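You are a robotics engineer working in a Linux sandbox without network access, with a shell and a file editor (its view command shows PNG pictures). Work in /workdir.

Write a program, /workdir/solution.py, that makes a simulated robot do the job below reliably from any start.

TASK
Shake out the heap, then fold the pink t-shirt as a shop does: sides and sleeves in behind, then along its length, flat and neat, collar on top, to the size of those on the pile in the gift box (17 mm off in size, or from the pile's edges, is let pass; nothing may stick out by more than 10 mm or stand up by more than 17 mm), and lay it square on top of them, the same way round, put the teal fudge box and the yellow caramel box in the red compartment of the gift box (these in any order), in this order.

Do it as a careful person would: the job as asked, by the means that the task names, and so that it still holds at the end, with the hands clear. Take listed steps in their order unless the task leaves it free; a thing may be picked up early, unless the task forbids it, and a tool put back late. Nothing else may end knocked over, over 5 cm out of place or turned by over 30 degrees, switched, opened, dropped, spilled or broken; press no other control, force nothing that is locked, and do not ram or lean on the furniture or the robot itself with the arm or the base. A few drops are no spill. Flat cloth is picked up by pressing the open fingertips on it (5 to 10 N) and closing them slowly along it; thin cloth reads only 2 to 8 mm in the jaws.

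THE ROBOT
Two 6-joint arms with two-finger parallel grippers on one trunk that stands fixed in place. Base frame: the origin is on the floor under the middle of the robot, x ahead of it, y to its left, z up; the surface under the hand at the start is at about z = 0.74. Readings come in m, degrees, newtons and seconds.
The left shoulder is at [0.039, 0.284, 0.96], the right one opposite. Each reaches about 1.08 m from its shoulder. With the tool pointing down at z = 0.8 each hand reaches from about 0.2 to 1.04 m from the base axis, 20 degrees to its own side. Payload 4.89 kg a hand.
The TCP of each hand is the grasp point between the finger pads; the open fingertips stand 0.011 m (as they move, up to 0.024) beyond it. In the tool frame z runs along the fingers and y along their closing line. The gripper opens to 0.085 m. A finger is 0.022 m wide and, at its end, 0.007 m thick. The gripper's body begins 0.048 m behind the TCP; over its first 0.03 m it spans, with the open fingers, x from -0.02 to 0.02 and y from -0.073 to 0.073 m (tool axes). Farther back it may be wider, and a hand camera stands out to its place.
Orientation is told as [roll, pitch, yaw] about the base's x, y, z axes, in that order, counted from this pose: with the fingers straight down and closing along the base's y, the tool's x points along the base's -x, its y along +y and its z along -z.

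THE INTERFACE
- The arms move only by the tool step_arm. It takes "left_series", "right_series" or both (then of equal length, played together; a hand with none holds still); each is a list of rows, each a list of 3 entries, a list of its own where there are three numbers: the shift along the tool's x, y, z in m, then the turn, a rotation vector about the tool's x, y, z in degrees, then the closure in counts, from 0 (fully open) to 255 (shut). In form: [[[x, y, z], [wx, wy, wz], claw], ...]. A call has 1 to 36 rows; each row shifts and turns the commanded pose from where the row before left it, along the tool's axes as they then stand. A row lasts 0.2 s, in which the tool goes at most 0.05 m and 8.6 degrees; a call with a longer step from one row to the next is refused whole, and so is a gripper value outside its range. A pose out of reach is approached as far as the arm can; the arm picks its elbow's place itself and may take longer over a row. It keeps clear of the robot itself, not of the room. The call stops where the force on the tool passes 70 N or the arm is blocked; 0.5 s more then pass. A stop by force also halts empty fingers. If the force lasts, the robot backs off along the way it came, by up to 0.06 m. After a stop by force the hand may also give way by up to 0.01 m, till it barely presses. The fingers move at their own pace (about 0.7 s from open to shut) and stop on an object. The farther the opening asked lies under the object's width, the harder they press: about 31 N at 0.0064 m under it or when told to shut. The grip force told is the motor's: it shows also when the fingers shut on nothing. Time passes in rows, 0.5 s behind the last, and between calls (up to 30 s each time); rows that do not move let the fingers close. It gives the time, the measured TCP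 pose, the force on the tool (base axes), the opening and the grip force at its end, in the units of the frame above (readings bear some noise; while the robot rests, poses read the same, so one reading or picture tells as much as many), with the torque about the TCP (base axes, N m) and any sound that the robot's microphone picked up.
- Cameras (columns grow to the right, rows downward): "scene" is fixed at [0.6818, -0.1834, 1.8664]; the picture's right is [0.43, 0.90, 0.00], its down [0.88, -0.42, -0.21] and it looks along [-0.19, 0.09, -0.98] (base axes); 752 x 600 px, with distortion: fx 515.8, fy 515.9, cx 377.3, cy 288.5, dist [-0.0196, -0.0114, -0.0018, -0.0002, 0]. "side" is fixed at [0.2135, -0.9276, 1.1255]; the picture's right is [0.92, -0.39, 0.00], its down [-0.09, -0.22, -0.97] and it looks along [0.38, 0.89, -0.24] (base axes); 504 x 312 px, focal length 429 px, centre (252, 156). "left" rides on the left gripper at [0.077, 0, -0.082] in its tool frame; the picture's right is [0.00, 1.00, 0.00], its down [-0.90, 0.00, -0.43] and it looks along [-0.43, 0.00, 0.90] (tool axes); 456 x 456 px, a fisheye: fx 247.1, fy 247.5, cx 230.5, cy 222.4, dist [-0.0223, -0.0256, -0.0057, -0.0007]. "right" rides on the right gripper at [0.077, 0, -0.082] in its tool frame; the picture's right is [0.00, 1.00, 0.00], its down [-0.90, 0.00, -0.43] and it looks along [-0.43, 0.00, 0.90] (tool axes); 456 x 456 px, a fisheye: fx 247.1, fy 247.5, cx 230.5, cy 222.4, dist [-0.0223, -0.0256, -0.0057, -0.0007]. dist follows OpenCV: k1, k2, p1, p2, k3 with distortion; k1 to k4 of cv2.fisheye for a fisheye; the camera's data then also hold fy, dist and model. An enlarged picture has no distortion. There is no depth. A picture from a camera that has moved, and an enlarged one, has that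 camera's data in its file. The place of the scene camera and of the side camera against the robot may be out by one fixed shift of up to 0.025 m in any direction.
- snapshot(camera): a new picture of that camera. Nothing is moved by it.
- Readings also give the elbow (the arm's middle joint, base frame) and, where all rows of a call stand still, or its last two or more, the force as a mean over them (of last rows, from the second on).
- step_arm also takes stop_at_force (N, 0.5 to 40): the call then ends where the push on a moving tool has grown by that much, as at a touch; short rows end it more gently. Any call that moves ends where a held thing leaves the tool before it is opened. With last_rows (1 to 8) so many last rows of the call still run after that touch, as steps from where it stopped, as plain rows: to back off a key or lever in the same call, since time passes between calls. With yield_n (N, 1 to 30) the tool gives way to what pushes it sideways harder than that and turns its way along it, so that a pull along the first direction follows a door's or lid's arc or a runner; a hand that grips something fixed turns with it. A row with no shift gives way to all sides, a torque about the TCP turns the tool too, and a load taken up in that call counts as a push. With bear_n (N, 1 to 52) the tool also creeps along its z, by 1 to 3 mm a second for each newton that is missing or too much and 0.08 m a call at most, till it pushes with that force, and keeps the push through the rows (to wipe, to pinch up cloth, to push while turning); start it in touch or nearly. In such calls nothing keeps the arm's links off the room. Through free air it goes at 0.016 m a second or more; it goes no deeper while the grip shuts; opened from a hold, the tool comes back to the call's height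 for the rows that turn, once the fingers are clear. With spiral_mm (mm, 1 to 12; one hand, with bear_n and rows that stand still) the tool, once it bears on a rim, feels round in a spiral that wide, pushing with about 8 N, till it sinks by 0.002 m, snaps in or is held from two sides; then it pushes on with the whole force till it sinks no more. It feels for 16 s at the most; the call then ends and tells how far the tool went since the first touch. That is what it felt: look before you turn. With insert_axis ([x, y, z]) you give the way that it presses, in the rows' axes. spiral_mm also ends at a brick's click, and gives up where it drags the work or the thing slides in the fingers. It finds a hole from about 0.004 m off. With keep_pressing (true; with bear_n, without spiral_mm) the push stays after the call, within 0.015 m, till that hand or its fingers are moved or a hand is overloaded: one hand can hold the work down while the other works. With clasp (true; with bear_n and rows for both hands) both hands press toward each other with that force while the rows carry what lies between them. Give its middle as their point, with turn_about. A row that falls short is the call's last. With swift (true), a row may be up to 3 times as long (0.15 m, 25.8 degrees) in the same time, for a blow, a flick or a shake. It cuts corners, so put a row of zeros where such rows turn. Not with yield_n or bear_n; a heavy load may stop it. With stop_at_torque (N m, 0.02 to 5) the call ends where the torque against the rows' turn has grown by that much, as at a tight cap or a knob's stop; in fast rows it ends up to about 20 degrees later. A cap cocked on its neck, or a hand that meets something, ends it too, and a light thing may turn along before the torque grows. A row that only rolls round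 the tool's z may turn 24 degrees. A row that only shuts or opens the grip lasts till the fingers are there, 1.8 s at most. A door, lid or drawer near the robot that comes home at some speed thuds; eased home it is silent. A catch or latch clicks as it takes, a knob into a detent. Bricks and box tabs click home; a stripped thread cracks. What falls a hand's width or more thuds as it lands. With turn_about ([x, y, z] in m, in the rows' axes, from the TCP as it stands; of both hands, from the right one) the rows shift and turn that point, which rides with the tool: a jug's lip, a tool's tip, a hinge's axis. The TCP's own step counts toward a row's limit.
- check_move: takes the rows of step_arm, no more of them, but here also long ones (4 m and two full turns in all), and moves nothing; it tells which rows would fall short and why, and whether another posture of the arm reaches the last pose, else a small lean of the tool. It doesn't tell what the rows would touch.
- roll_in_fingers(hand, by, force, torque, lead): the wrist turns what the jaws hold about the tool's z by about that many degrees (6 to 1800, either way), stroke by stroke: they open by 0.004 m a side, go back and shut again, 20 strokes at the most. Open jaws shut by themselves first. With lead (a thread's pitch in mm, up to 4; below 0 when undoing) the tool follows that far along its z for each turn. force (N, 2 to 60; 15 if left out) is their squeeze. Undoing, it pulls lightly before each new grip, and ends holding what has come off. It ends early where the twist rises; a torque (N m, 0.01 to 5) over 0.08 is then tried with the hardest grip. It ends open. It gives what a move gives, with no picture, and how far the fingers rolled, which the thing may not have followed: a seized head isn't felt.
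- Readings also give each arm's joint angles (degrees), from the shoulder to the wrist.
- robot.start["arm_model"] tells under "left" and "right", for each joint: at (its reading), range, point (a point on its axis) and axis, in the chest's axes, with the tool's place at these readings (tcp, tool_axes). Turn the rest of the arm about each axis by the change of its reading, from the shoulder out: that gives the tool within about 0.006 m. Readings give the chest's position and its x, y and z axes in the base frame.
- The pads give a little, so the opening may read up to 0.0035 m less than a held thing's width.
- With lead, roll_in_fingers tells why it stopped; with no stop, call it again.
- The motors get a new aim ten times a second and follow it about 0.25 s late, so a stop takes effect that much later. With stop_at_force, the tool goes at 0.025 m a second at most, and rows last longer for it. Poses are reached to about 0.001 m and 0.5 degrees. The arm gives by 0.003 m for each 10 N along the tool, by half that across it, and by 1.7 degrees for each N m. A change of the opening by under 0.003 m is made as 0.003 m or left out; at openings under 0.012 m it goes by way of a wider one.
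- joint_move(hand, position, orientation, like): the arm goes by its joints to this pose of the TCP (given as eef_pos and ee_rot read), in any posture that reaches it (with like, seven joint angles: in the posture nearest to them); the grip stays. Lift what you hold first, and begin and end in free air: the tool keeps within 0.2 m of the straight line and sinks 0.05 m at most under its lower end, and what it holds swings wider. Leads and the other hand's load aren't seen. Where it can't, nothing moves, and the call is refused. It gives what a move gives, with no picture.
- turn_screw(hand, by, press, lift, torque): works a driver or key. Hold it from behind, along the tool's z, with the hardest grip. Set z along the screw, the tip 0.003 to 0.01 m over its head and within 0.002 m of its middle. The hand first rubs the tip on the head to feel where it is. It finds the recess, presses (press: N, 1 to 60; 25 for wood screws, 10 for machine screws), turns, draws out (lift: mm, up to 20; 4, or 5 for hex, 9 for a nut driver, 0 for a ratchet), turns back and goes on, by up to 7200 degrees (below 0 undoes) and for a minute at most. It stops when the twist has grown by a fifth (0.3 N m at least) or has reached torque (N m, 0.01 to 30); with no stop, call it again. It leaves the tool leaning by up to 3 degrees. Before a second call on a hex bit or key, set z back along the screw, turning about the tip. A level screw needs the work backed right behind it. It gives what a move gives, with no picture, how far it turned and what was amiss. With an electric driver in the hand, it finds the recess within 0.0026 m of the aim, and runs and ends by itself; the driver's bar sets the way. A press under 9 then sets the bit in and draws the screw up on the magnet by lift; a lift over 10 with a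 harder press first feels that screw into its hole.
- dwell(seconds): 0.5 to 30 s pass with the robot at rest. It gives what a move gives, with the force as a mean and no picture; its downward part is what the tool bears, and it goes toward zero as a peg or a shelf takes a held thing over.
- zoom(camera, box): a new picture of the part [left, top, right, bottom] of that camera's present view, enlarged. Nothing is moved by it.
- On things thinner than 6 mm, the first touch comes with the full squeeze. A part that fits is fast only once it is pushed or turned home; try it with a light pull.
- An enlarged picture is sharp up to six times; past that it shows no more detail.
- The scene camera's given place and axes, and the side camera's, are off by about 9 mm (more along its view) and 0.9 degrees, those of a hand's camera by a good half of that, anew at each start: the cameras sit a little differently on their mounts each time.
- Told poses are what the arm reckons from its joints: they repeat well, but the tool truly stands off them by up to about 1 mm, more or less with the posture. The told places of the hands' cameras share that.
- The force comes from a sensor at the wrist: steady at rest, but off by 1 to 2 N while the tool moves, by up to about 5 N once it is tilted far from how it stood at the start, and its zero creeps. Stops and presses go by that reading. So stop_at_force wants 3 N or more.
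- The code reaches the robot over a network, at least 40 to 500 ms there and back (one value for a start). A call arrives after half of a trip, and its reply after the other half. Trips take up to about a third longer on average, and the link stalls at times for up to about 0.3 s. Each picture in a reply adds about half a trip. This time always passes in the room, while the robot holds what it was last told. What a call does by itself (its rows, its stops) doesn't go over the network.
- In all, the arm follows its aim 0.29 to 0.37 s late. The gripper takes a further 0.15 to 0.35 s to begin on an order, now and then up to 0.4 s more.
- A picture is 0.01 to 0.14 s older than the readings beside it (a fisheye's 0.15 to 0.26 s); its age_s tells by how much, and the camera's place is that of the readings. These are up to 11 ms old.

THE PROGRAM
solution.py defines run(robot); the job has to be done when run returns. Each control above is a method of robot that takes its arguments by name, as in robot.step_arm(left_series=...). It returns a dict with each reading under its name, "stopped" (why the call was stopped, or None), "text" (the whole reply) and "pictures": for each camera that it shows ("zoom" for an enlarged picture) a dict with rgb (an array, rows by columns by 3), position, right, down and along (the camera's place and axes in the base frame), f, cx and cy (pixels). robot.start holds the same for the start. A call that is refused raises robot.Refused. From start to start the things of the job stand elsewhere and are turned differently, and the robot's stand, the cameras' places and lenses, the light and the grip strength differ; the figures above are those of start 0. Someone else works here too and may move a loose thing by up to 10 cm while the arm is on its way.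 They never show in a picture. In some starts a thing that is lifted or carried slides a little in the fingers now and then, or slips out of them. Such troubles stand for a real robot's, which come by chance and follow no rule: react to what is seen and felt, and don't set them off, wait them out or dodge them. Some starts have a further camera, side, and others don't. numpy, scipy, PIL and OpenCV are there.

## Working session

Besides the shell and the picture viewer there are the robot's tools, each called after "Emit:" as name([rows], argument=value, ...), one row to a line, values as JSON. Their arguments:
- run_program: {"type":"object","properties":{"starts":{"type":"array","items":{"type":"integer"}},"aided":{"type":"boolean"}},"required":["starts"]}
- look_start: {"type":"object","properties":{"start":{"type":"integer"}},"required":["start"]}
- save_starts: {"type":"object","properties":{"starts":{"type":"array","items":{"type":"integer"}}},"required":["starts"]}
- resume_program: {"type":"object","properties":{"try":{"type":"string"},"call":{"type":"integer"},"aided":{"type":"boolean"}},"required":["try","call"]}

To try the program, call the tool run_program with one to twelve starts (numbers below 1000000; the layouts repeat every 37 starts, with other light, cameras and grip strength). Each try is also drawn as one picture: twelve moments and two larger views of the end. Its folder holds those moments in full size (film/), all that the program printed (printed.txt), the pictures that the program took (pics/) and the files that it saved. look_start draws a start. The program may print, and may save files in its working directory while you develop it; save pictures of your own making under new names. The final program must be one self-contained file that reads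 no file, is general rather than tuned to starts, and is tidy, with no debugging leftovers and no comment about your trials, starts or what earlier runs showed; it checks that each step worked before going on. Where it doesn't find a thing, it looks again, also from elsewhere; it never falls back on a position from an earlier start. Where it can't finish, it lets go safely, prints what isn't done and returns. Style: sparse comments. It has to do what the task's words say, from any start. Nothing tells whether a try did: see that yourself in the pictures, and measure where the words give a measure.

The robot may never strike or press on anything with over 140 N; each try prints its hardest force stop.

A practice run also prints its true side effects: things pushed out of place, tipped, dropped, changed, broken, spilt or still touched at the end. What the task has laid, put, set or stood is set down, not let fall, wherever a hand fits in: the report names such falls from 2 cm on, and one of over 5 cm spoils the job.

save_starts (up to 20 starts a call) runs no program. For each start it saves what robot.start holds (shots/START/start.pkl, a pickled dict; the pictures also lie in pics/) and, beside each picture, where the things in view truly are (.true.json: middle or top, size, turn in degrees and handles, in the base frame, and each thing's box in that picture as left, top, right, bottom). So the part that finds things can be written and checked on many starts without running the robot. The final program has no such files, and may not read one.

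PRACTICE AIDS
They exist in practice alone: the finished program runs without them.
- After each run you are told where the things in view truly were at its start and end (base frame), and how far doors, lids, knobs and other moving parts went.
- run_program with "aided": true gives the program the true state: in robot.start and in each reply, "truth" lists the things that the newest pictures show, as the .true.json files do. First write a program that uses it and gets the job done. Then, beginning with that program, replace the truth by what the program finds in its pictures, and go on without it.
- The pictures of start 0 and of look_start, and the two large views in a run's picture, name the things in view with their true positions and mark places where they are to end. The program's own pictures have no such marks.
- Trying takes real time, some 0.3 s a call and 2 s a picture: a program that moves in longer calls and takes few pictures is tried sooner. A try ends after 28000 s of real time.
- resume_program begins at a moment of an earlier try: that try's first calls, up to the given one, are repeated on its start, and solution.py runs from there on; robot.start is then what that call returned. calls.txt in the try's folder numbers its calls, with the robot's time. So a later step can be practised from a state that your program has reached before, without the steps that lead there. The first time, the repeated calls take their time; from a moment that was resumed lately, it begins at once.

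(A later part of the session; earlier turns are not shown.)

View /workdir/dev/v.jpg

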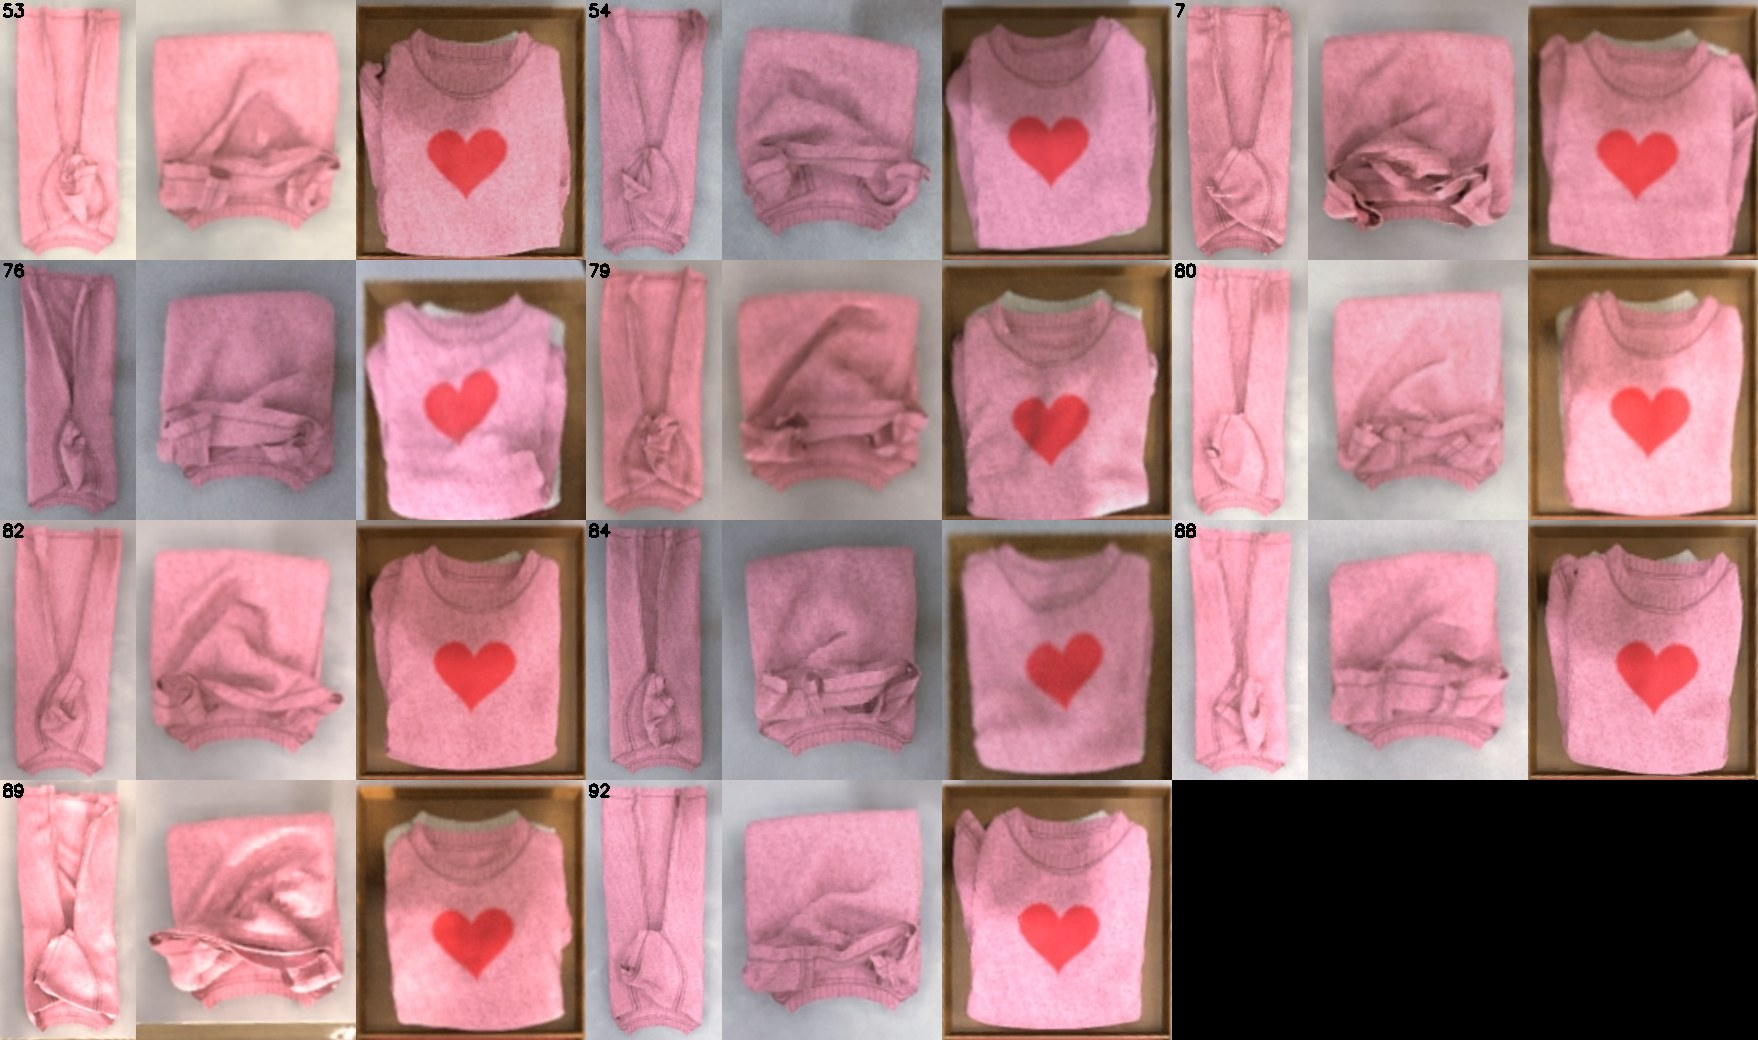

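```bash
cd /workdir && wc -l src/*.py && cat src/50_shirt.py
```

```text
  311 src/10_motion.py
  152 src/20_vision.py
  198 src/30_finding.py
  146 src/40_site.py
  454 src/50_shirt.py
  103 src/60_sweets.py
   17 src/70_run.py
 1381 total


class Folder:
    """Shakes the shirt out, folds it face down on the bench, and lays it on the pile."""

    TRIES = 20
    CUFF_SCORE = -5.0
    FOLD_OPENING = 0.03

    def __init__(self, site):
        self.site, self.arms, self.eyes, self.bench = site, site.arms, site.eyes, site.bench
        self.middle = site.heap
        self.next_cuff, self.has_cuff = None, False
        self.tries_left, self.misses = self.TRIES, 0

    @property
    def fussy(self):
        return self.tries_left > self.TRIES // 2

    def work(self):
        steps = (self.take_up, self.shake_out, self.smooth, self.fold_left, self.fold_right,
                 self.fold_length, self.lay_on_pile, self.pat, self.check_pile)
        while True:
            try:
                for step in steps:
                    self.repeat_if_missed(step)
                return
            except Setback as setback:
                self.put_down()
                self.tries_left -= 1
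                if not self.tries_left:
                    raise
                print(f"Shaking the shirt out again: {setback}.")

    def repeat_if_missed(self, step):
        for misses in range(3):
            self.misses = misses
            try:
                return step()
            except Missed as missed:
                why = str(missed)
        raise Setback(why)

    def holding(self, hands):
        return all(self.arms.claw[h] == SHUT and self.arms.opening(h) > 0.0008 for h in hands)

    def pinch(self, grips, opening=0.04, force=7.0, z=TABLE + 0.003, high=0.08):
        """Presses the open fingertips on the cloth and shuts them; a grip is a place, a yaw and a lean."""
        arms = self.arms

        def above(height):
            return {h: arms.tips_at(h, place, z + height, yaw, lean, opening).after(Pose(claw=claw_for(opening)))
                    for h, (place, yaw, lean) in grips.items()}

        arms.travel(above(high))
        arms.go(in_step([above(0.03), above(0.008), above(0.0)]))
        if any(norm(arms.tips(h)[:2] - grips[h][0]) > 0.012 or arms.tips(h)[2] > z + 0.04 for h in grips):
            self.let_go(grips)
            raise Missed("a hand didn't get to the cloth")
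        arms.work_claws(grips, [claw_for(opening)] * 3 * self.misses + [SHUT], bear_n=force)
        if not self.holding(grips):
            self.let_go(grips)
            raise Missed("the fingers closed on nothing")

    def carry(self, stages, **options):
        done = self.arms.go(in_step(stages), **options)
        if not self.holding(stages[0]):
            raise Setback("the shirt slipped")
        if not done and "stop_at_force" not in options:
            raise Setback("an arm was stopped")

    def let_go(self, hands, opening=0.04, wipe=(0.0, 0.0)):
        """Opens the fingers and draws them off; with wipe, they first brush the pinched edge down that way."""
        arms, ways = self.arms, {}
        arms.work_claws(hands, [claw_for(opening)])
        for h in hands:
            here = arms.pose(h)
            ends = [here.p + share * np.append(wipe, 0.0) for share in (1, 0.75, 0.5, 0.25)]
            p = next((end for end in ends if norm(arms.reaching(h, end, here.lean)) < 45), here.p)
            back = p - 0.03 * arms.axes(h)[:, 2]
            ways[h] = [Pose(p), Pose(back), Pose(back + 0.045 * UP)]
        arms.go(ways)

    def put_down(self):
        """Lays whatever the hands still hold out on the bench."""
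        arms, at = self.arms, self.site.at
        hands = [h for h in HANDS if arms.claw[h] == SHUT]
        held = [h for h in hands if self.holding([h])]
        if any(arms.position(h)[2] > TABLE + 0.08 or not self.site.on_bench(arms.position(h)) for h in held):
            lifted = {h: Pose(np.append(arms.position(h)[:2], TABLE + 0.5)) for h in held}
            if len(held) == 2:
                half = norm(arms.position("left") - arms.position("right")) / 2
                arms.go(in_step([lifted] + [{h: Pose(at(u, side * half, height)) for h, side in zip(HANDS, (1, -1))}
                                            for u, height in ((0.35, 0.45), (0.1, 0.04))]))
            else:
                (hand, other), side = (HANDS, 1) if held == ["left"] else (HANDS[::-1], -1)
                arms.travel({other: arms.parked(other).after(Pose(claw=0))})
                arms.go({hand: [lifted[hand], Pose(at(0.22, -0.1 * side, 0.55), None, (0, 0)), Pose(at(0.22, 0.2 * side, 0.04))]})
                hands = held
            self.middle = self.bench.at(0.22)
        if hands:
            self.let_go(hands)

    def left_aside(self):
        v = max(0.42, self.bench.of(self.middle)[1] + 0.35)
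        return {"left": Pose(self.site.at(0.15, v, 0.3), self.bench.yaw, (0, 0), 0)}

    def see(self, z=TABLE + 0.005, height=0.5):
        """A picture of the shirt from straight above, and its outline."""
        for _ in range(3):
            view = self.eyes.look("right", self.middle - 0.045 * self.bench.along, height, self.bench.yaw, self.left_aside())
            outline = find_cloth(view, self.middle, 0.45, z=z)
            if outline is None:
                outline = self.eyes.search(lambda seen: find_cloth(seen, *Site.WHOLE_TABLE), "the shirt")
            expected, self.middle = self.middle, (outline.min(0) + outline.max(0)) / 2
            if norm(self.middle - expected) < 0.1:
                break
        return view, outline

    def take_up(self):
        """Takes a cuff in the right hand; failing that, a corner."""
        site, arms, z = self.site, self.arms, TABLE + 0.002
        views, site.heap_views = site.heap_views, []
        sightings = [(view, find_cloth(view, self.middle, 0.3, z=z)) for view in views]
        sightings = [s for s in sightings if s[1] is not None] or [self.see(z, 0.42)]
        score, cuff, side = max((find_cuff(*s, z) for s in sightings), key=lambda found: found[0])
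        outline, way = sightings[-1][1], self.next_cuff
        self.has_cuff = way is not None
        for _ in range(3):
            if way is not None or score < self.CUFF_SCORE or not self.within_reach(cuff.origin):
                break
            view = self.eyes.look("right", cuff.at(-0.06), 0.34, cuff.yaw, {"left": arms.parked("left")})
            outline, expected = find_cloth(view, cuff.at(-0.08), 0.35, z=z), cuff
            if outline is None:
                raise Missed("the shirt has gone")
            score, cuff, side = find_cuff(view, outline, z)
            if score >= self.CUFF_SCORE - 2 and norm(expected.origin - cuff.origin) < 0.015:
                self.has_cuff, yaw = True, arms.yaw_for("right", cuff.origin, cuff.yaw)
                return self.pinch({"right": (cuff.at(-0.024, 0.023 * side), yaw, (0, 0))}, high=0.14)
        arms.travel({"left": arms.parked("left")})
        middle, clear = outline.mean(0), np.array([p for p in outline[::3] if self.within_reach(p)])
        if site.on_board(middle) and len(clear) < 30:
            self.take_from_box(middle)
            raise Missed("it lay in the gift box")
        if len(clear) < 10 or not self.misses and way is None and score >= self.CUFF_SCORE and site.on_bench(middle):
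            self.draw_nearer(middle)
            raise Missed("its cuff was out of reach")
        if way is None:
            way = heading(self.bench.yaw + (125 if self.tries_left % 2 else 55))
        self.pinch_tip("right", farthest(clear, way), outline, 0)

    def within_reach(self, place):
        return self.site.on_bench(place) and norm(place - self.arms.base["right"][:2]) < 0.98

    def draw_nearer(self, middle):
        """Slides the heap toward the bench."""
        arms, base = self.arms, self.arms.base["right"][:2]
        place = base + unit(middle - base) * min(norm(middle - base), 1.02)
        shift = 0.16 * unit(self.bench.at(0.1) - place)
        self.pinch({"right": (place, bearing(place - base), (0, 0))}, z=TABLE + 0.025, high=0.12)
        self.carry([{"right": Pose(arms.position("right") + np.append(shift, 0.005))}], step=0.03)
        self.let_go(["right"])
        self.middle = middle + shift

    def take_from_box(self, middle):
        """Moves the shirt from the pile back to the bench, by its collar if the arm gets to that."""
        pile, base = self.site.pile, self.arms.base["left"][:2]
        u, v = np.clip(pile.of(middle), -0.07, 0.07)
        places = [pile.at(np.clip(u + du, -0.09, 0.085), v) for du in (0.085, 0.04, 0.0, -0.07)][self.misses:]
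        place = next((p for p in places if norm(p - base) < 1.0), places[-1])
        self.pinch({"left": (place, bearing(place - base), (0, 0))}, z=PILE_TOP + 0.004, high=0.12)
        self.put_down()

    def pinch_tip(self, hand, tip, outline, turn):
        outward = tip - outline[np.linalg.norm(outline - tip, axis=1) < 0.06].mean(0)
        yaw = self.arms.yaw_for(hand, tip, bearing(outward) + turn)
        self.pinch({hand: (tip - (0.008 + 0.01 * self.misses) * unit(outward), yaw, (0, 0))}, high=0.14)

    def shake_out(self):
        """Gets the shirt to hang by both cuffs and lays it down. A cuff in the right hand is kept from round to round."""
        self.next_cuff, both = None, False
        for turn in (-90, 90, -90, 0):
            if not both:
                self.shake_by_one_hand(turn)
                self.repeat_if_missed(self.take_far_end)
            left_at = self.shake_by_both_hands()
            if open_hem(self.see_laid()[1], self.bench):
                return self.let_go(["right"])
            both = self.repeat_if_missed(lambda: self.take_second_cuff(*self.see_laid(), 3.5, left_at))
            if not (both or self.has_cuff):
                break
        raise Setback("it doesn't hang by both cuffs")

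    def shake_by_one_hand(self, turn):
        """Shakes the shirt and lays it across the bench, which leaves the other sleeve at its far end."""
        at, u = self.site.at, 0.25
        top = at(u, 0.03, 0.62)
        way = [Pose(self.arms.position("right") + rise * UP) for rise in (0.025, 0.2)] + [Pose(top, self.bench.yaw + turn, (0, 0))]
        way += [Pose(top - 0.1 * UP), Pose(top)] * 3 + [Pose(), Pose()]
        self.carry([{"right": pose} for pose in way], step=0.101, turn=14.0)
        self.middle = self.bench.at(u - 0.03)
        self.carry([{"right": Pose(at(*place))} for place in
                    ((u, 0.16, 0.6), (u - 0.01, 0.13, 0.48), (u - 0.06, -0.25, 0.08), (u - 0.06, -0.31, 0.05))])

    def see_laid(self):
        """The left hand's picture and outline of the shirt, while the right still holds it."""
        place = self.middle + 0.14 * self.bench.left - 0.04 * self.bench.along
        view = self.eyes.look("left", place, 0.4, self.bench.yaw)
        outline = find_cloth(view, self.middle, 0.4, z=TABLE + 0.01)
        if outline is None:
            raise Setback("the shirt isn't where it was laid")
        return view, outline

    def take_second_cuff(self, view, outline, leeway=0.0, tried=np.inf):
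        """Takes a cuff far from the right hand in the left, if one shows elsewhere than at a place already tried."""
        arms, held = self.arms, self.arms.position("right")[:2]
        score, cuff, _ = find_cuff(view, outline, TABLE + 0.01, lambda p: norm(p - held) > 0.38 and norm(p - tried) > 0.1)
        if score < self.CUFF_SCORE - leeway:
            return False
        top = np.sign(cuff.left @ (cuff.origin - held))
        self.pinch({"left": (cuff.at(-0.008, 0.012 * top), arms.yaw_for("left", cuff.origin, cuff.yaw + 180), (0, 0))})
        return True

    def take_far_end(self):
        view, outline = self.see_laid()
        away = np.linalg.norm(outline - self.arms.position("right")[:2], axis=1)
        if away.max() < 0.4:
            raise Setback("it doesn't open out")
        if not self.take_second_cuff(view, outline):
            self.pinch_tip("left", outline[np.argmax(away)], outline, 180)

    def spread(self, u, height, half):
        v = min(half, 0.235)
        return {"left": Pose(self.site.at(u, v, height), self.bench.yaw - 90, (0, 0)),
                "right": Pose(self.site.at(u, v - 2 * half, height), None, (0, 0))}

    def shake_by_both_hands(self):
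        """Shakes the stretched shirt and lays it down, hem away from the robot; gives where the left hand let go."""
        arms, u, end = self.arms, 0.22, 0.07
        half = min(0.205, norm(arms.position("left") - arms.position("right")) / 2)
        self.carry([{h: Pose(arms.position(h) + 0.15 * UP) for h in HANDS}, self.spread(u, 0.47, half)], step=0.06)
        self.carry([self.spread(u, 0.47, 0.275)], stop_at_force=3)
        half = norm(arms.position("left") - arms.position("right")) / 2 - 0.006
        self.carry([self.spread(u, height, half) for height in (0.39, 0.49, 0.39, 0.49, 0.49)], step=0.11)
        self.carry([self.spread(end + du, height, half) for du, height in ((0.4, 0.42), (0.38, 0.36), (0.06, 0.06), (0.0, 0.03))])
        self.middle = self.bench.at(end + 0.17)
        self.let_go(["left"])
        return arms.position("left")[:2]

    def smooth(self):
        """Lifts the shirt by its hem and draws it out to its full length, which unrolls the shoulders and sleeves."""
        hem = open_hem(self.see()[1], self.bench)
        if hem is None:
            raise Setback("its hem doesn't lie open")
        half = hem.width / 2 - 0.018
        self.pinch({h: (hem.at(-0.015, side * half), hem.yaw - 90, (0, 0)) for h, side in zip(HANDS, (1, -1))})

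        def holding(frame, u, height):
            return {h: self.arms.tips_at(h, frame.at(u, side * (half + 0.001)), TABLE + height, frame.yaw - 90)
                    for h, side in zip(HANDS, (1, -1))}

        end = self.site.hem_line
        way = ((0.17, 0.2), (0.11, 0.39), (-0.1, 0.43), (-0.1, 0.43), (-0.07, 0.37), (0.31, 0.035), (end - 0.015, 0.03), (end, 0.008))
        self.middle = self.bench.at(end - 0.2)
        self.carry([holding(hem, -0.02, 0.04)] + [holding(self.bench, *place) for place in way])
        self.let_go(HANDS, wipe=0.03 * self.bench.along)

    def see_body(self, width, z=TABLE + 0.005):
        """Checks that the shirt lies face down, at full length and about that wide."""
        view, outline = self.see(z)
        face_up = print_area(view, outline, TABLE) > 0.0025
        self.next_cuff = None if width < 0.2 else self.bench.left if face_up else -self.bench.left
        if face_up:
            raise Setback("it lies face up")
        body = body_of(outline, self.bench)
        if body is None or abs(body.length - SHIRT_LENGTH) > 0.025 or abs(body.width - width) > 0.025:
            raise Setback("it doesn't lie flat")
        return body, outline

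    def fold_left(self):
        self.eyes.true_height("right", self.middle, TABLE + 0.004, 0.3, self.bench.yaw, self.left_aside())
        body, outline = self.see_body(0.32)
        if self.fussy and lopsided(outline, body) > 0.02:
            raise Setback("a shoulder is rolled up")
        self.fold_side(body, outline, 1)

    def fold_right(self):
        self.fold_side(*self.see_body(0.155 + self.site.pile.width / 2), -1)

    def fold_side(self, body, outline, side):
        """Lays a side and its sleeve over the back, a little farther at the shoulder, which spreads when it is lifted."""
        out = side * body.left
        hem_hand, cuff_hand = HANDS[::side]
        u, v = body.of(outline).T

        def arc(place, extra, steep, land):
            width, level = self.site.pile.width + extra, np.clip(body.of(place)[0], -0.3, -0.05)
            line = width / 2 if side > 0 else width - v[np.abs(u - level) < 0.02].max()
            reach, t = (place - body.origin) @ out - line, np.linspace(0, 1, 9)[:, None]
            radius = reach - self.FOLD_OPENING / 2 * np.minimum(1, 3 * t)
            return np.c_[place + (radius * np.cos(np.pi * t) - reach) * out,
                         TABLE + steep * radius * np.sin(np.pi * t) + 0.004 + (land - 0.004) * t]

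        corner, cuff = farthest(outline, body.along + out), farthest(outline, out)
        insets = sorted(product((0.022, 0.04, 0.06, 0.08), (0.02, 0.04, 0.06)), key=sum)
        self.fold_over(({hem_hand: arc(corner - 0.011 * out - from_hem * body.along, 0.0, 1.0, 0.008),
                         cuff_hand: arc(cuff - from_cuff * out, -0.012, 0.8, 0.01 if side > 0 else 0.02)},
                        body.yaw, (0, 15, -15, 30, -30, 45, -45)) for from_hem, from_cuff in insets)
        self.let_go(HANDS, 0.035, -0.025 * out)
        self.middle = self.middle - 0.07 * out

    def fold_length(self):
        """Lays the hem's half over the collar's, with both hands turned alike so that they gather as much cloth."""
        outline = self.see_body(self.site.pile.width - 0.008, TABLE + 0.008)[1]
        strip = squared(outline, self.bench)
        if self.fussy and sticking_out(outline, strip) > 0.014:
            raise Setback("something sticks out of the folded sides")
        crease, t = self.site.pile.length - 0.005 - strip.length / 2, np.linspace(0, 1, 9)[:, None]

        def arc(inset, v):
            radius = strip.length / 2 - inset - crease - 0.015 * np.minimum(1, 2 * t)
            return np.c_[strip.at(crease + radius * np.cos(np.pi * t), v), TABLE + 0.004 + 0.02 * t + 0.8 * radius * np.sin(np.pi * t)]

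        self.fold_over(({"left": arc(inset, 0.064), "right": arc(inset, -0.064)}, strip.yaw, (turn,))
                       for inset in (0.03, 0.045, 0.06, 0.08) for turn in (-35, -45, -55))
        self.let_go(HANDS, 0.035)
        self.middle = strip.at(crease - 0.11)

    def fold_over(self, plans):
        """Pinches the cloth and leads it along the arcs of the first plan that the arms can follow."""
        for arcs, yaw, turns in plans:
            grips = self.fold_grips(arcs, yaw, turns)
            if grips:
                self.pinch({h: (arcs[h][0, :2], *grips[h]) for h in HANDS}, self.FOLD_OPENING)
                stages = [{h: self.arms.tips_at(h, arc[k], arc[k, 2], *grips[h]) for h, arc in arcs.items()} for k in range(1, 9)]
                return self.carry(stages, step=0.04)
        raise Setback("the arms can't both get at it")

    def fold_grips(self, arcs, yaw, turns):
        """For two hands' arcs, the least turned and leaned grips with which the arms reach and keep apart."""
        arms, choices = self.arms, {}
        for h, arc in arcs.items():
            choices[h] = []
            for turn in turns:
                for way in (yaw + turn, yaw + turn + 180):
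                    way = arms.yaw_for(h, arc[0], way)
                    for tilt in (0, 12, -12, 24, -24, 33, -33, 40, -40):
                        lean = tilt * heading(way)
                        places = [fingertips_at(p, p[2], way, lean) for p in (arc[0], arc[0] + 0.08 * UP, arc[4], arc[8] + 0.08 * UP)]
                        off = abs(way - arms.arm_bearing(h, arc[0]))
                        if off < 150 and all(arms.fits(h, p, lean) for p in places):
                            bodies = [arms.body(h, p, orientation(way, lean)) for p in places]
                            choices[h].append((turn ** 2 + tilt ** 2 + off, way, lean, bodies))
        pairs = sorted(((a, b) for a in choices["left"] for b in choices["right"]), key=lambda ab: ab[0][0] + ab[1][0])
        for margin in (0.045, 0.025):
            for pair in pairs:
                if all(apart(a, b) > margin for a, b in zip(pair[0][3], pair[1][3])):
                    return {h: choice[1:3] for h, choice in zip(HANDS, pair)}
        return None

    def astride(self, hand, frame, u, z, half, roll):
        """A hand to its side of a frame's middle line, closing along it, pitched only as the reach asks; or None."""
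        side = 1 if hand == "left" else -1
        level = frame.yaw - 90 * side
        for pitch in range(0, 55, 5):
            axes = Rotation.from_rotvec(np.append(-pitch * frame.left, 0), degrees=True).apply(orientation(level, roll * frame.left).T).T
            yaw, lean = yaw_and_lean(axes)
            pose = Pose(fingertips_at(frame.at(u, side * half), z, yaw, lean), level + wrap(yaw - level), lean)
            if self.arms.fits(hand, pose.p, lean):
                return pose
        return None

    def pair(self, frame, u, z, half, rolls):
        """Both hands side by side, their fingertips either side of a frame's middle line."""
        return {h: self.astride(h, frame, u, z, half, roll)
                or self.arms.tips_at(h, frame.at(u, side * half), z, frame.yaw - 90 * side, roll * frame.left)
                for h, side, roll in zip(HANDS, (1, -1), rolls)}

    def rolls_for(self, u, half, most):
        """The least sideways leans with which both hands get that far over the pile; or None."""
        rolls = [first_found(roll if self.astride(h, self.site.pile, u, PILE_TOP + 0.24, half, roll) else None
                             for roll in range(least, most + 1, 5)) for h, least in zip(HANDS, (-15, 15))]
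        return None if None in rolls else rolls

    def check_bundle(self, outline, frame, allowed):
        """Checks that the shirt is folded to the pile's size."""
        pile, bundle = self.site.pile, squared(outline, frame)
        if sticking_out(outline, bundle) > allowed:
            raise Setback("it isn't folded neatly")
        if max(abs(bundle.length + 0.003 - pile.length), abs(bundle.width + 0.003 - pile.width)) > allowed + 0.002:
            raise Setback("it isn't folded to size")
        return bundle

    def lay_on_pile(self):
        self.site.measure_pile()
        self.move_bundle(self.check_bundle(self.see(TABLE + 0.018, 0.42)[1], self.bench, 0.03))

    def move_bundle(self, bundle):
        """Lifts the folded shirt by its fold and lays it on the pile, collar first.

        The hands keep their sideways lean throughout, since a change shears the hanging shirt. Where they can't get
        over the pile's far end, they swing the collar out to it.
        """
        pile, half = self.site.pile, 0.064
        hanging, start, end = pile.length - 0.03, pile.length / 2 + 0.012, 0.031 - pile.length / 2
        choices = [(start, 30)] + [(u, 45) for u in np.arange(0.005, end, -0.01)]
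        far, rolls = next(((u, rolls) for u, most in choices if (rolls := self.rolls_for(u, half, most))), (end, (15, 45)))

        def holding(frame, way):
            return [self.pair(frame, u, PILE_TOP + height, half, rolls) for u, height in way]

        grip, low = Frame(bundle.at(bundle.length / 2 - 0.017), bundle.yaw), TABLE - PILE_TOP
        self.pinch({h: (grip.at(0, side * half), grip.yaw - 90 * side, roll * grip.left)
                    for h, side, roll in zip(HANDS, (1, -1), rolls)}, 0.05, 10.0, TABLE + 0.006)
        self.middle = bundle.origin
        self.carry(holding(grip, ((-0.03, low + 0.07), (-0.15, low + 0.21), (-0.17, hanging + 0.04))))
        self.middle = pile.origin
        if far == start:
            self.carry(holding(pile, [(start, hanging + 0.04)] + [(start, hanging + 0.02)] * 3), step=0.035)
            way = ((start - 0.015, hanging), (start - 0.065, hanging - 0.025), (end + 0.025, 0.05), (end, 0.015))
        else:
            self.carry(holding(pile, [(far, hanging + 0.035)] * 3), step=0.035)
            swing = ((-0.08, 0.035), (-0.16, 0.035), (-0.08, 0.035), (0.0, 0.015), (-0.04, -0.115), (-0.08, -0.165))
            self.carry(holding(pile, [(far + du, hanging + dz) for du, dz in swing]), step=0.147, turn=25.0)
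            way = [(end, 0.015)]
        self.carry(holding(pile, way), step=0.03)
        self.let_go(HANDS, 0.045)

    def pat(self):
        """Pats the shirt flat with the left hand's open fingertips, from the fold to the shoulders."""
        arms, pile, way = self.arms, self.site.pile, []
        lean = norm(arms.reaching("left", np.append(pile.at(0.072), PILE_TOP + 0.05)))
        outward = bearing(pile.origin - arms.base["left"][:2])
        yaw = pile.yaw if lean < 8 else outward if lean < 33 else outward + 174
        for row, (u, depth) in enumerate(((-0.095, 0.007), (-0.03, 0.009), (0.005, 0.011), (0.04, 0.011), (0.072, 0.01))):
            for v in (0.023, -0.023)[::1 if row % 2 else -1]:
                high, low = (arms.tips_at("left", pile.at(u, v), PILE_TOP + z, yaw, (0, 0), 0.085) for z in (0.05, depth))
                if norm(high.lean) < 58:
                    way += [high, high, low, low, high]
        if way:
            arms.travel({"left": way[0].after(Pose(claw=0)), "right": arms.parked("right")})
            arms.go({"left": way})

    def check_pile(self):
        """Checks the shirt against the pile's edges."""
        z, view = PILE_TOP + 0.016, self.site.follow_box()
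        pile, outline = self.site.pile, find_cloth(view, self.site.pile.origin, 0.3, z=z)
        if outline is None or print_area(view, outline, z) < 0.0015:
            raise Setback("it doesn't lie print up on the pile")
        bundle = self.check_bundle(outline, pile, 0.012)
        u, v = pile.of(outline).T
        off = np.array([u.max(), -u.min(), v.max(), -v.min()]) - np.repeat([pile.length, pile.width], 2) / 2
        if off.max() > 0.013 or off.min() < -0.014 or abs(bundle.yaw - pile.yaw) > 5:
            raise Setback("it doesn't lie square on the pile")
```

```bash
cd /workdir && cat src/10_motion.py src/70_run.py
```

```text
from itertools import product

import cv2
import numpy as np
from scipy import ndimage, optimize
from scipy.spatial import cKDTree
from scipy.spatial.transform import Rotation

HANDS = ("left", "right")
UP = np.array([0.0, 0.0, 1.0])
TOOL_DOWN = np.diag([-1.0, 1.0, -1.0])
SHUT = 255
STRETCHED = 0.806

TABLE = 0.74
BOARD_TOP, BOX_FLOOR, PILE_TOP = TABLE + 0.008, TABLE + 0.012, TABLE + 0.052
CLEAR = TABLE + 0.17
SWEET_LENGTH, SWEET_WIDTH, SWEET_HEIGHT = 0.075, 0.036, 0.024
SHIRT_LENGTH = 0.43


class Setback(Exception):
    """A step didn't work."""


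class Missed(Setback):
    """A grasp took nothing, so the step can simply be tried again."""


def unit(v):
    v = np.asarray(v, float)
    return v / (np.linalg.norm(v) + 1e-12)


def norm(v):
    return float(np.linalg.norm(v))


def rms(v):
    return float(np.sqrt(np.mean(np.square(v))))


def bearing(v):
    return float(np.degrees(np.arctan2(v[1], v[0])))


def heading(deg):
    return np.array([np.cos(np.radians(deg)), np.sin(np.radians(deg))])


def perp(v):
    return np.array([-v[1], v[0]])


def wrap(deg, period=360.0):
    return (deg + period / 2) % period - period / 2


def first_found(results):
    return next((result for result in results if result is not None), None)


def in_step(stages):
    return {h: [stage[h] for stage in stages] for h in stages[0]}


def claw_for(opening):
    return int(np.clip(round(SHUT * (1 - opening / 0.0852)), 0, SHUT))


def tip_length(opening):
    return 0.0239 - 2.5 * max(opening - 0.012, 0.0) ** 2


def orientation(yaw, lean):
    """Tool axes for a yaw and a lean: the way, and by how many degrees, the fingers point off the vertical."""
    tilt = Rotation.from_rotvec([lean[1], -lean[0], 0.0], degrees=True)
    return (tilt * Rotation.from_euler("z", yaw, degrees=True)).as_matrix() @ TOOL_DOWN


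def yaw_and_lean(axes):
    lean = unit(axes[:2, 2]) * np.degrees(np.arccos(np.clip(-axes[2, 2], -1, 1)))
    return bearing((orientation(0, lean) @ TOOL_DOWN).T @ -axes[:, 0]), lean


def fingertips_at(place, z, yaw, lean, opening=0.004):
    """Where the TCP is when the fingertips stand over a place with their lowest corner at height z."""
    axes = orientation(yaw, lean)
    corner = max(np.abs(axes[2]) @ (0.011, opening / 2 + 0.005, 0.0), np.abs(axes[2]) @ (0.02, 0.05 + opening / 4, -0.05))
    return np.append(place[:2], z + corner) - tip_length(opening) * axes[:, 2]


def apart(a, b):
    """The least room between two sets of balls."""
    return float((np.linalg.norm(a[:, None, :3] - b[None, :, :3], axis=-1) - a[:, None, 3] - b[None, :, 3]).min())


class Pose:
    """A waypoint; what is None stays as it is."""

    def __init__(self, p=None, yaw=None, lean=None, claw=None):
        self.p = None if p is None else np.array(p, float)
        self.lean = None if lean is None else np.array(lean, float)
        self.yaw, self.claw = yaw, claw

    def after(self, other):
        pairs = zip((self.p, self.yaw, self.lean, self.claw), (other.p, other.yaw, other.lean, other.claw))
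        return Pose(*(old if new is None else new for new, old in pairs))


class Arms:
    def __init__(self, robot):
        self.robot = robot
        self.now = robot.start
        self.claw = {h: SHUT if self.now[h + "_grasp_force"] > 5 else claw_for(self.opening(h)) for h in HANDS}
        self.base = {"left": np.array([0.06, 0.42, 0.96]), "right": np.array([0.06, -0.42, 0.96])}

    def position(self, hand):
        return np.array(self.now[hand + "_eef_pos"])

    def axes(self, hand):
        return Rotation.from_euler("xyz", self.now[hand + "_ee_rot"], degrees=True).as_matrix() @ TOOL_DOWN

    def force(self, hand):
        return np.array(self.now[hand + "_ft_force"])

    def opening(self, hand):
        return self.now[hand + "_opening"]

    def arm_bearing(self, hand, p):
        d = p[:2] - self.base[hand][:2]
        offset = np.degrees(np.arcsin(min(1.0, 0.134 / max(norm(d), 1e-6))))
        return bearing(d) + (offset if hand == "left" else -offset)

    def pose(self, hand):
        p, axes = self.position(hand), self.axes(hand)
        yaw, lean = yaw_and_lean(axes)
        middle = self.arm_bearing(hand, p - 0.242 * axes[:, 2])
        return Pose(p, middle + wrap(yaw - middle), lean, self.claw[hand])

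    def wrist(self, hand, p, along):
        """The wrist's three joints, from the tool back to the forearm's end, and the step from the arm's plane inward."""
        last = p - 0.242 * along
        across = np.append(perp(heading(self.arm_bearing(hand, last))), 0.0)
        inward = across * (-0.134 if hand == "left" else 0.134)
        middle = last - 0.1 * unit(np.cross(along, across))
        return last, middle, middle - inward, inward

    def span(self, hand, p, lean):
        """Distance from shoulder to wrist that a pose asks of the arm."""
        return norm(self.wrist(hand, p, orientation(0, lean)[:, 2])[2] - self.base[hand])

    def body(self, hand, p, axes):
        """Balls (x, y, z, radius) that cover an arm."""
        last, middle, first, inward = self.wrist(hand, p, axes[:, 2])
        base = self.base[hand]
        span = min(norm(first - base), 0.816)
        way = unit(first - base)
        foot = (0.425 ** 2 - 0.392 ** 2 + span ** 2) / (2 * span)
        elbow = base + foot * way + np.sqrt(max(0.425 ** 2 - foot ** 2, 0.0)) * unit(UP - way[2] * way)
        x, y, z = axes.T
        links = [(base + inward, elbow + inward, 0.06), (elbow + 1.1 * inward, elbow, 0.068), (elbow, first, 0.048),
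                 (first, middle, 0.05), (middle, last + 0.2 * (last - middle), 0.048),
                 (last - 0.02 * z, p - 0.085 * z, 0.045), (p - 0.06 * z - 0.055 * y, p - 0.06 * z + 0.055 * y, 0.024),
                 (p - 0.09 * z, p - 0.09 * z + 0.077 * x, 0.026), (p - 0.02 * y, p + 0.02 * y, 0.02)]
        steps = np.linspace(0, 1, 9)[:, None]
        return np.vstack([np.c_[a + steps * (b - a), np.full(len(steps), r)] for a, b, r in links])

    def gap(self, tools):
        """The least room between the two arms, for a place and axes of each tool."""
        return apart(*(self.body(h, *tools[h]) for h in HANDS))

    def cramped(self, hand, p, lean):
        """Whether the wrist would come too near the arm's own foot."""
        wrist = p - 0.242 * orientation(0, lean)[:, 2]
        return norm(wrist[:2] - self.base[hand][:2]) < np.interp(p[2], [0.8, 0.9, 1.1], [0.29, 0.24, 0.21])

    def fits(self, hand, p, lean):
        return self.span(hand, p, lean) <= STRETCHED and not self.cramped(hand, p, lean)

    def reaching(self, hand, p, lean=(0.0, 0.0)):
        """The lean nearest to the given one with which the arm reaches p."""
        lean = np.array(lean, float)
        if self.fits(hand, p, lean):
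            return lean
        outward = unit(p[:2] - self.base[hand][:2])
        most = (-45.0 if self.cramped(hand, p, lean) else 68.0) * outward
        low, high = 0.0, 1.0
        for _ in range(9):
            mid = (low + high) / 2
            low, high = (low, mid) if self.fits(hand, p, lean + mid * (most - lean)) else (mid, high)
        return lean + high * (most - lean)

    def tips_at(self, hand, place, z, yaw, lean=(0.0, 0.0), opening=0.004):
        """The pose that brings the fingertips to height z over a place, leaning more where the reach asks for it."""
        for _ in range(2):
            lean = self.reaching(hand, fingertips_at(place, z, yaw, lean, opening), lean)
        return Pose(fingertips_at(place, z, yaw, lean, opening), yaw, lean)

    def tips(self, hand):
        return self.position(hand) + tip_length(self.opening(hand)) * self.axes(hand)[:, 2]

    def yaw_for(self, hand, place, yaw, period=360.0):
        """The equivalent yaw nearest to the middle of the wrist's range."""
        middle = self.arm_bearing(hand, np.asarray(place))
        return middle + wrap(yaw - middle, period)

    def path(self, ways, step, turn):
        """Yields the tools' places and axes, and the claws, from row to row."""
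        at = {h: self.pose(h) for h in ways}
        for i in range(max(len(w) for w in ways.values())):
            goal = {h: w[i].after(at[h]) if i < len(w) else at[h] for h, w in ways.items()}
            ends = {h: [self.reaching(h, q.p, q.lean) for q in (at[h], goal[h])] for h in ways}
            count = max(max(norm(goal[h].p - at[h].p) / step,
                            np.hypot(goal[h].yaw - at[h].yaw, norm(ends[h][1] - ends[h][0])) / turn) for h in ways)
            count = max(1, int(np.ceil(count - 1e-6)))
            for k in range(1, count + 1):
                t, tools = k / count, {}
                for h in ways:
                    p = at[h].p + t * (goal[h].p - at[h].p)
                    lean = self.reaching(h, p, ends[h][0] + t * (ends[h][1] - ends[h][0]))
                    tools[h] = (p, orientation(at[h].yaw + t * (goal[h].yaw - at[h].yaw), lean))
                yield tools, {h: goal[h].claw for h in ways}
            at = goal

    def crowding(self, ways):
        """How much the arms lack of a safe gap between them, summed along the ways."""
        still = {h: (self.position(h), self.axes(h)) for h in HANDS}
        return sum(max(0.035 - self.gap({**still, **tools}), 0.0) ** 2 for tools, _ in self.path(ways, 0.04, 12.0))

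    def rows(self, ways, step, turn):
        state = {h: (self.position(h) - self.give(h), self.axes(h)) for h in ways}
        series = {h: [] for h in ways}
        for tools, claws in self.path(ways, step, turn):
            self.append_rows(series, state, tools, claws, max(step, 0.048), max(turn, 8.2))
        return series

    @staticmethod
    def append_rows(series, state, targets, claws, longest, widest):
        turns = {h: Rotation.from_matrix(state[h][1].T @ axes) for h, (_, axes) in targets.items()}
        parts = max(max(norm(p - state[h][0]) / longest, np.degrees(turns[h].magnitude()) / widest)
                    for h, (p, _) in targets.items())
        parts = max(1, int(np.ceil(parts - 0.03)))
        for h, (p, _) in targets.items():
            shift, turn = (p - state[h][0]) / parts, turns[h].as_rotvec(degrees=True) / parts
            for _ in range(parts):
                here, axes = state[h]
                series[h].append([(axes.T @ shift).tolist(), turn.tolist(), int(claws[h])])
                state[h] = (here + shift, axes @ Rotation.from_rotvec(turn, degrees=True).as_matrix())

    def give(self, hand):
        """How far a push from below holds the tool off its commanded place."""
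        push = self.force(hand)[2]
        return UP * 0.0003 * push if push > 3 and self.axes(hand)[2, 2] < -0.8 else np.zeros(3)

    def play(self, series, **options):
        """Runs rows; False where a stop or the reach cut them short."""
        for first in range(0, len(next(iter(series.values()))), 36):
            part = {h: rows[first:first + 36] for h, rows in series.items()}
            self.now = self.robot.step_arm(**{h + "_series": rows for h, rows in part.items()}, **options)
            self.claw.update({h: rows[-1][2] for h, rows in part.items()})
            if self.now["stopped"] or "out of reach" in self.now["text"]:
                return False
        return True

    def go(self, ways, step=0.048, turn=8.0, **options):
        """Leads the hands through their waypoints, in step with each other; an empty hand in the way is parked first."""
        ways = {h: w if isinstance(w, list) else [w] for h, w in ways.items()}
        for idle in set(HANDS) - set(ways):
            if self.claw[idle] != SHUT and self.crowding(ways) > 1e-4:
                self.play(self.rows(self.routes({idle: self.parked(idle)})[0], 0.11, 20.0), swift=True)
        if step > 0.048 or turn > 8.2:
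            options["swift"] = True
        return self.play(self.rows(ways, step, turn), **options)

    def work_claws(self, hands, claws, **options):
        return self.play({h: [[[0, 0, 0], [0, 0, 0], c] for c in claws] for h in hands}, **options)

    def routes(self, goals):
        """Ways to the goals above all that stands on the table: both hands at once, or one waiting for the other."""
        ways = {}
        for h, goal in goals.items():
            here = self.pose(h)
            goal = goal.after(here)
            floor = CLEAR if norm(goal.p[:2] - here.p[:2]) > 0.08 else 0.0
            over = np.append(goal.p[:2], max(goal.p[2], floor))
            ways[h] = [Pose(np.append(here.p[:2], max(here.p[2], floor))), Pose(over, goal.yaw, goal.lean, goal.claw), goal]
        routes = [ways]
        if len(ways) == 2:
            for first, second in (HANDS, HANDS[::-1]):
                (rise, over, goal), aside = ways[second], self.parked(second)
                for wait in (Pose(), Pose((aside.p + over.p) / 2, over.yaw, over.lean), aside):
                    routes.append({first: [*ways[first][:2], Pose(), ways[first][2]], second: [rise, wait, over, goal]})
                routes.append({first: [ways[first][0], Pose(), *ways[first][1:], Pose()], second: [rise, aside, Pose(), over, goal]})
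        return routes

    def travel(self, goals, settle=0):
        """Takes empty hands to their goals, clear of each other."""
        for attempt in range(3):
            routes = self.routes(goals)
            route = next((route for route in routes[attempt:] if self.crowding(route) < 1e-4), None)
            route = route or sorted(routes, key=self.crowding)[attempt % len(routes)]
            if self.go({h: way + [Pose()] * settle for h, way in route.items()}, step=0.11, turn=20.0):
                return True
            if "other arm" not in self.now["text"]:
                break
        return False

    def parked(self, hand):
        side = 1 if hand == "left" else -1
        return Pose([0.45, side * 0.5, 1.08], side * 20.0, (0, 0))


def run(robot):
    arms = Arms(robot)
    undone = ["folding the shirt and laying it on the pile", "packing the teal fudge box", "packing the yellow caramel box"]
    try:
        site = Site(arms)
        site.measure_pile()
        Folder(site).work()
        undone.pop(0)
        packer = Packer(site)
        for colour in ("teal", "yellow"):
            packer.pack(colour)
            undone.pop(0)
    except (Setback, robot.Refused) as setback:
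        print(f"Stopped, as {setback}. Not done: {', '.join(undone)}.")
    arms.travel({h: arms.parked(h).after(Pose(claw=0)) for h in HANDS})
```

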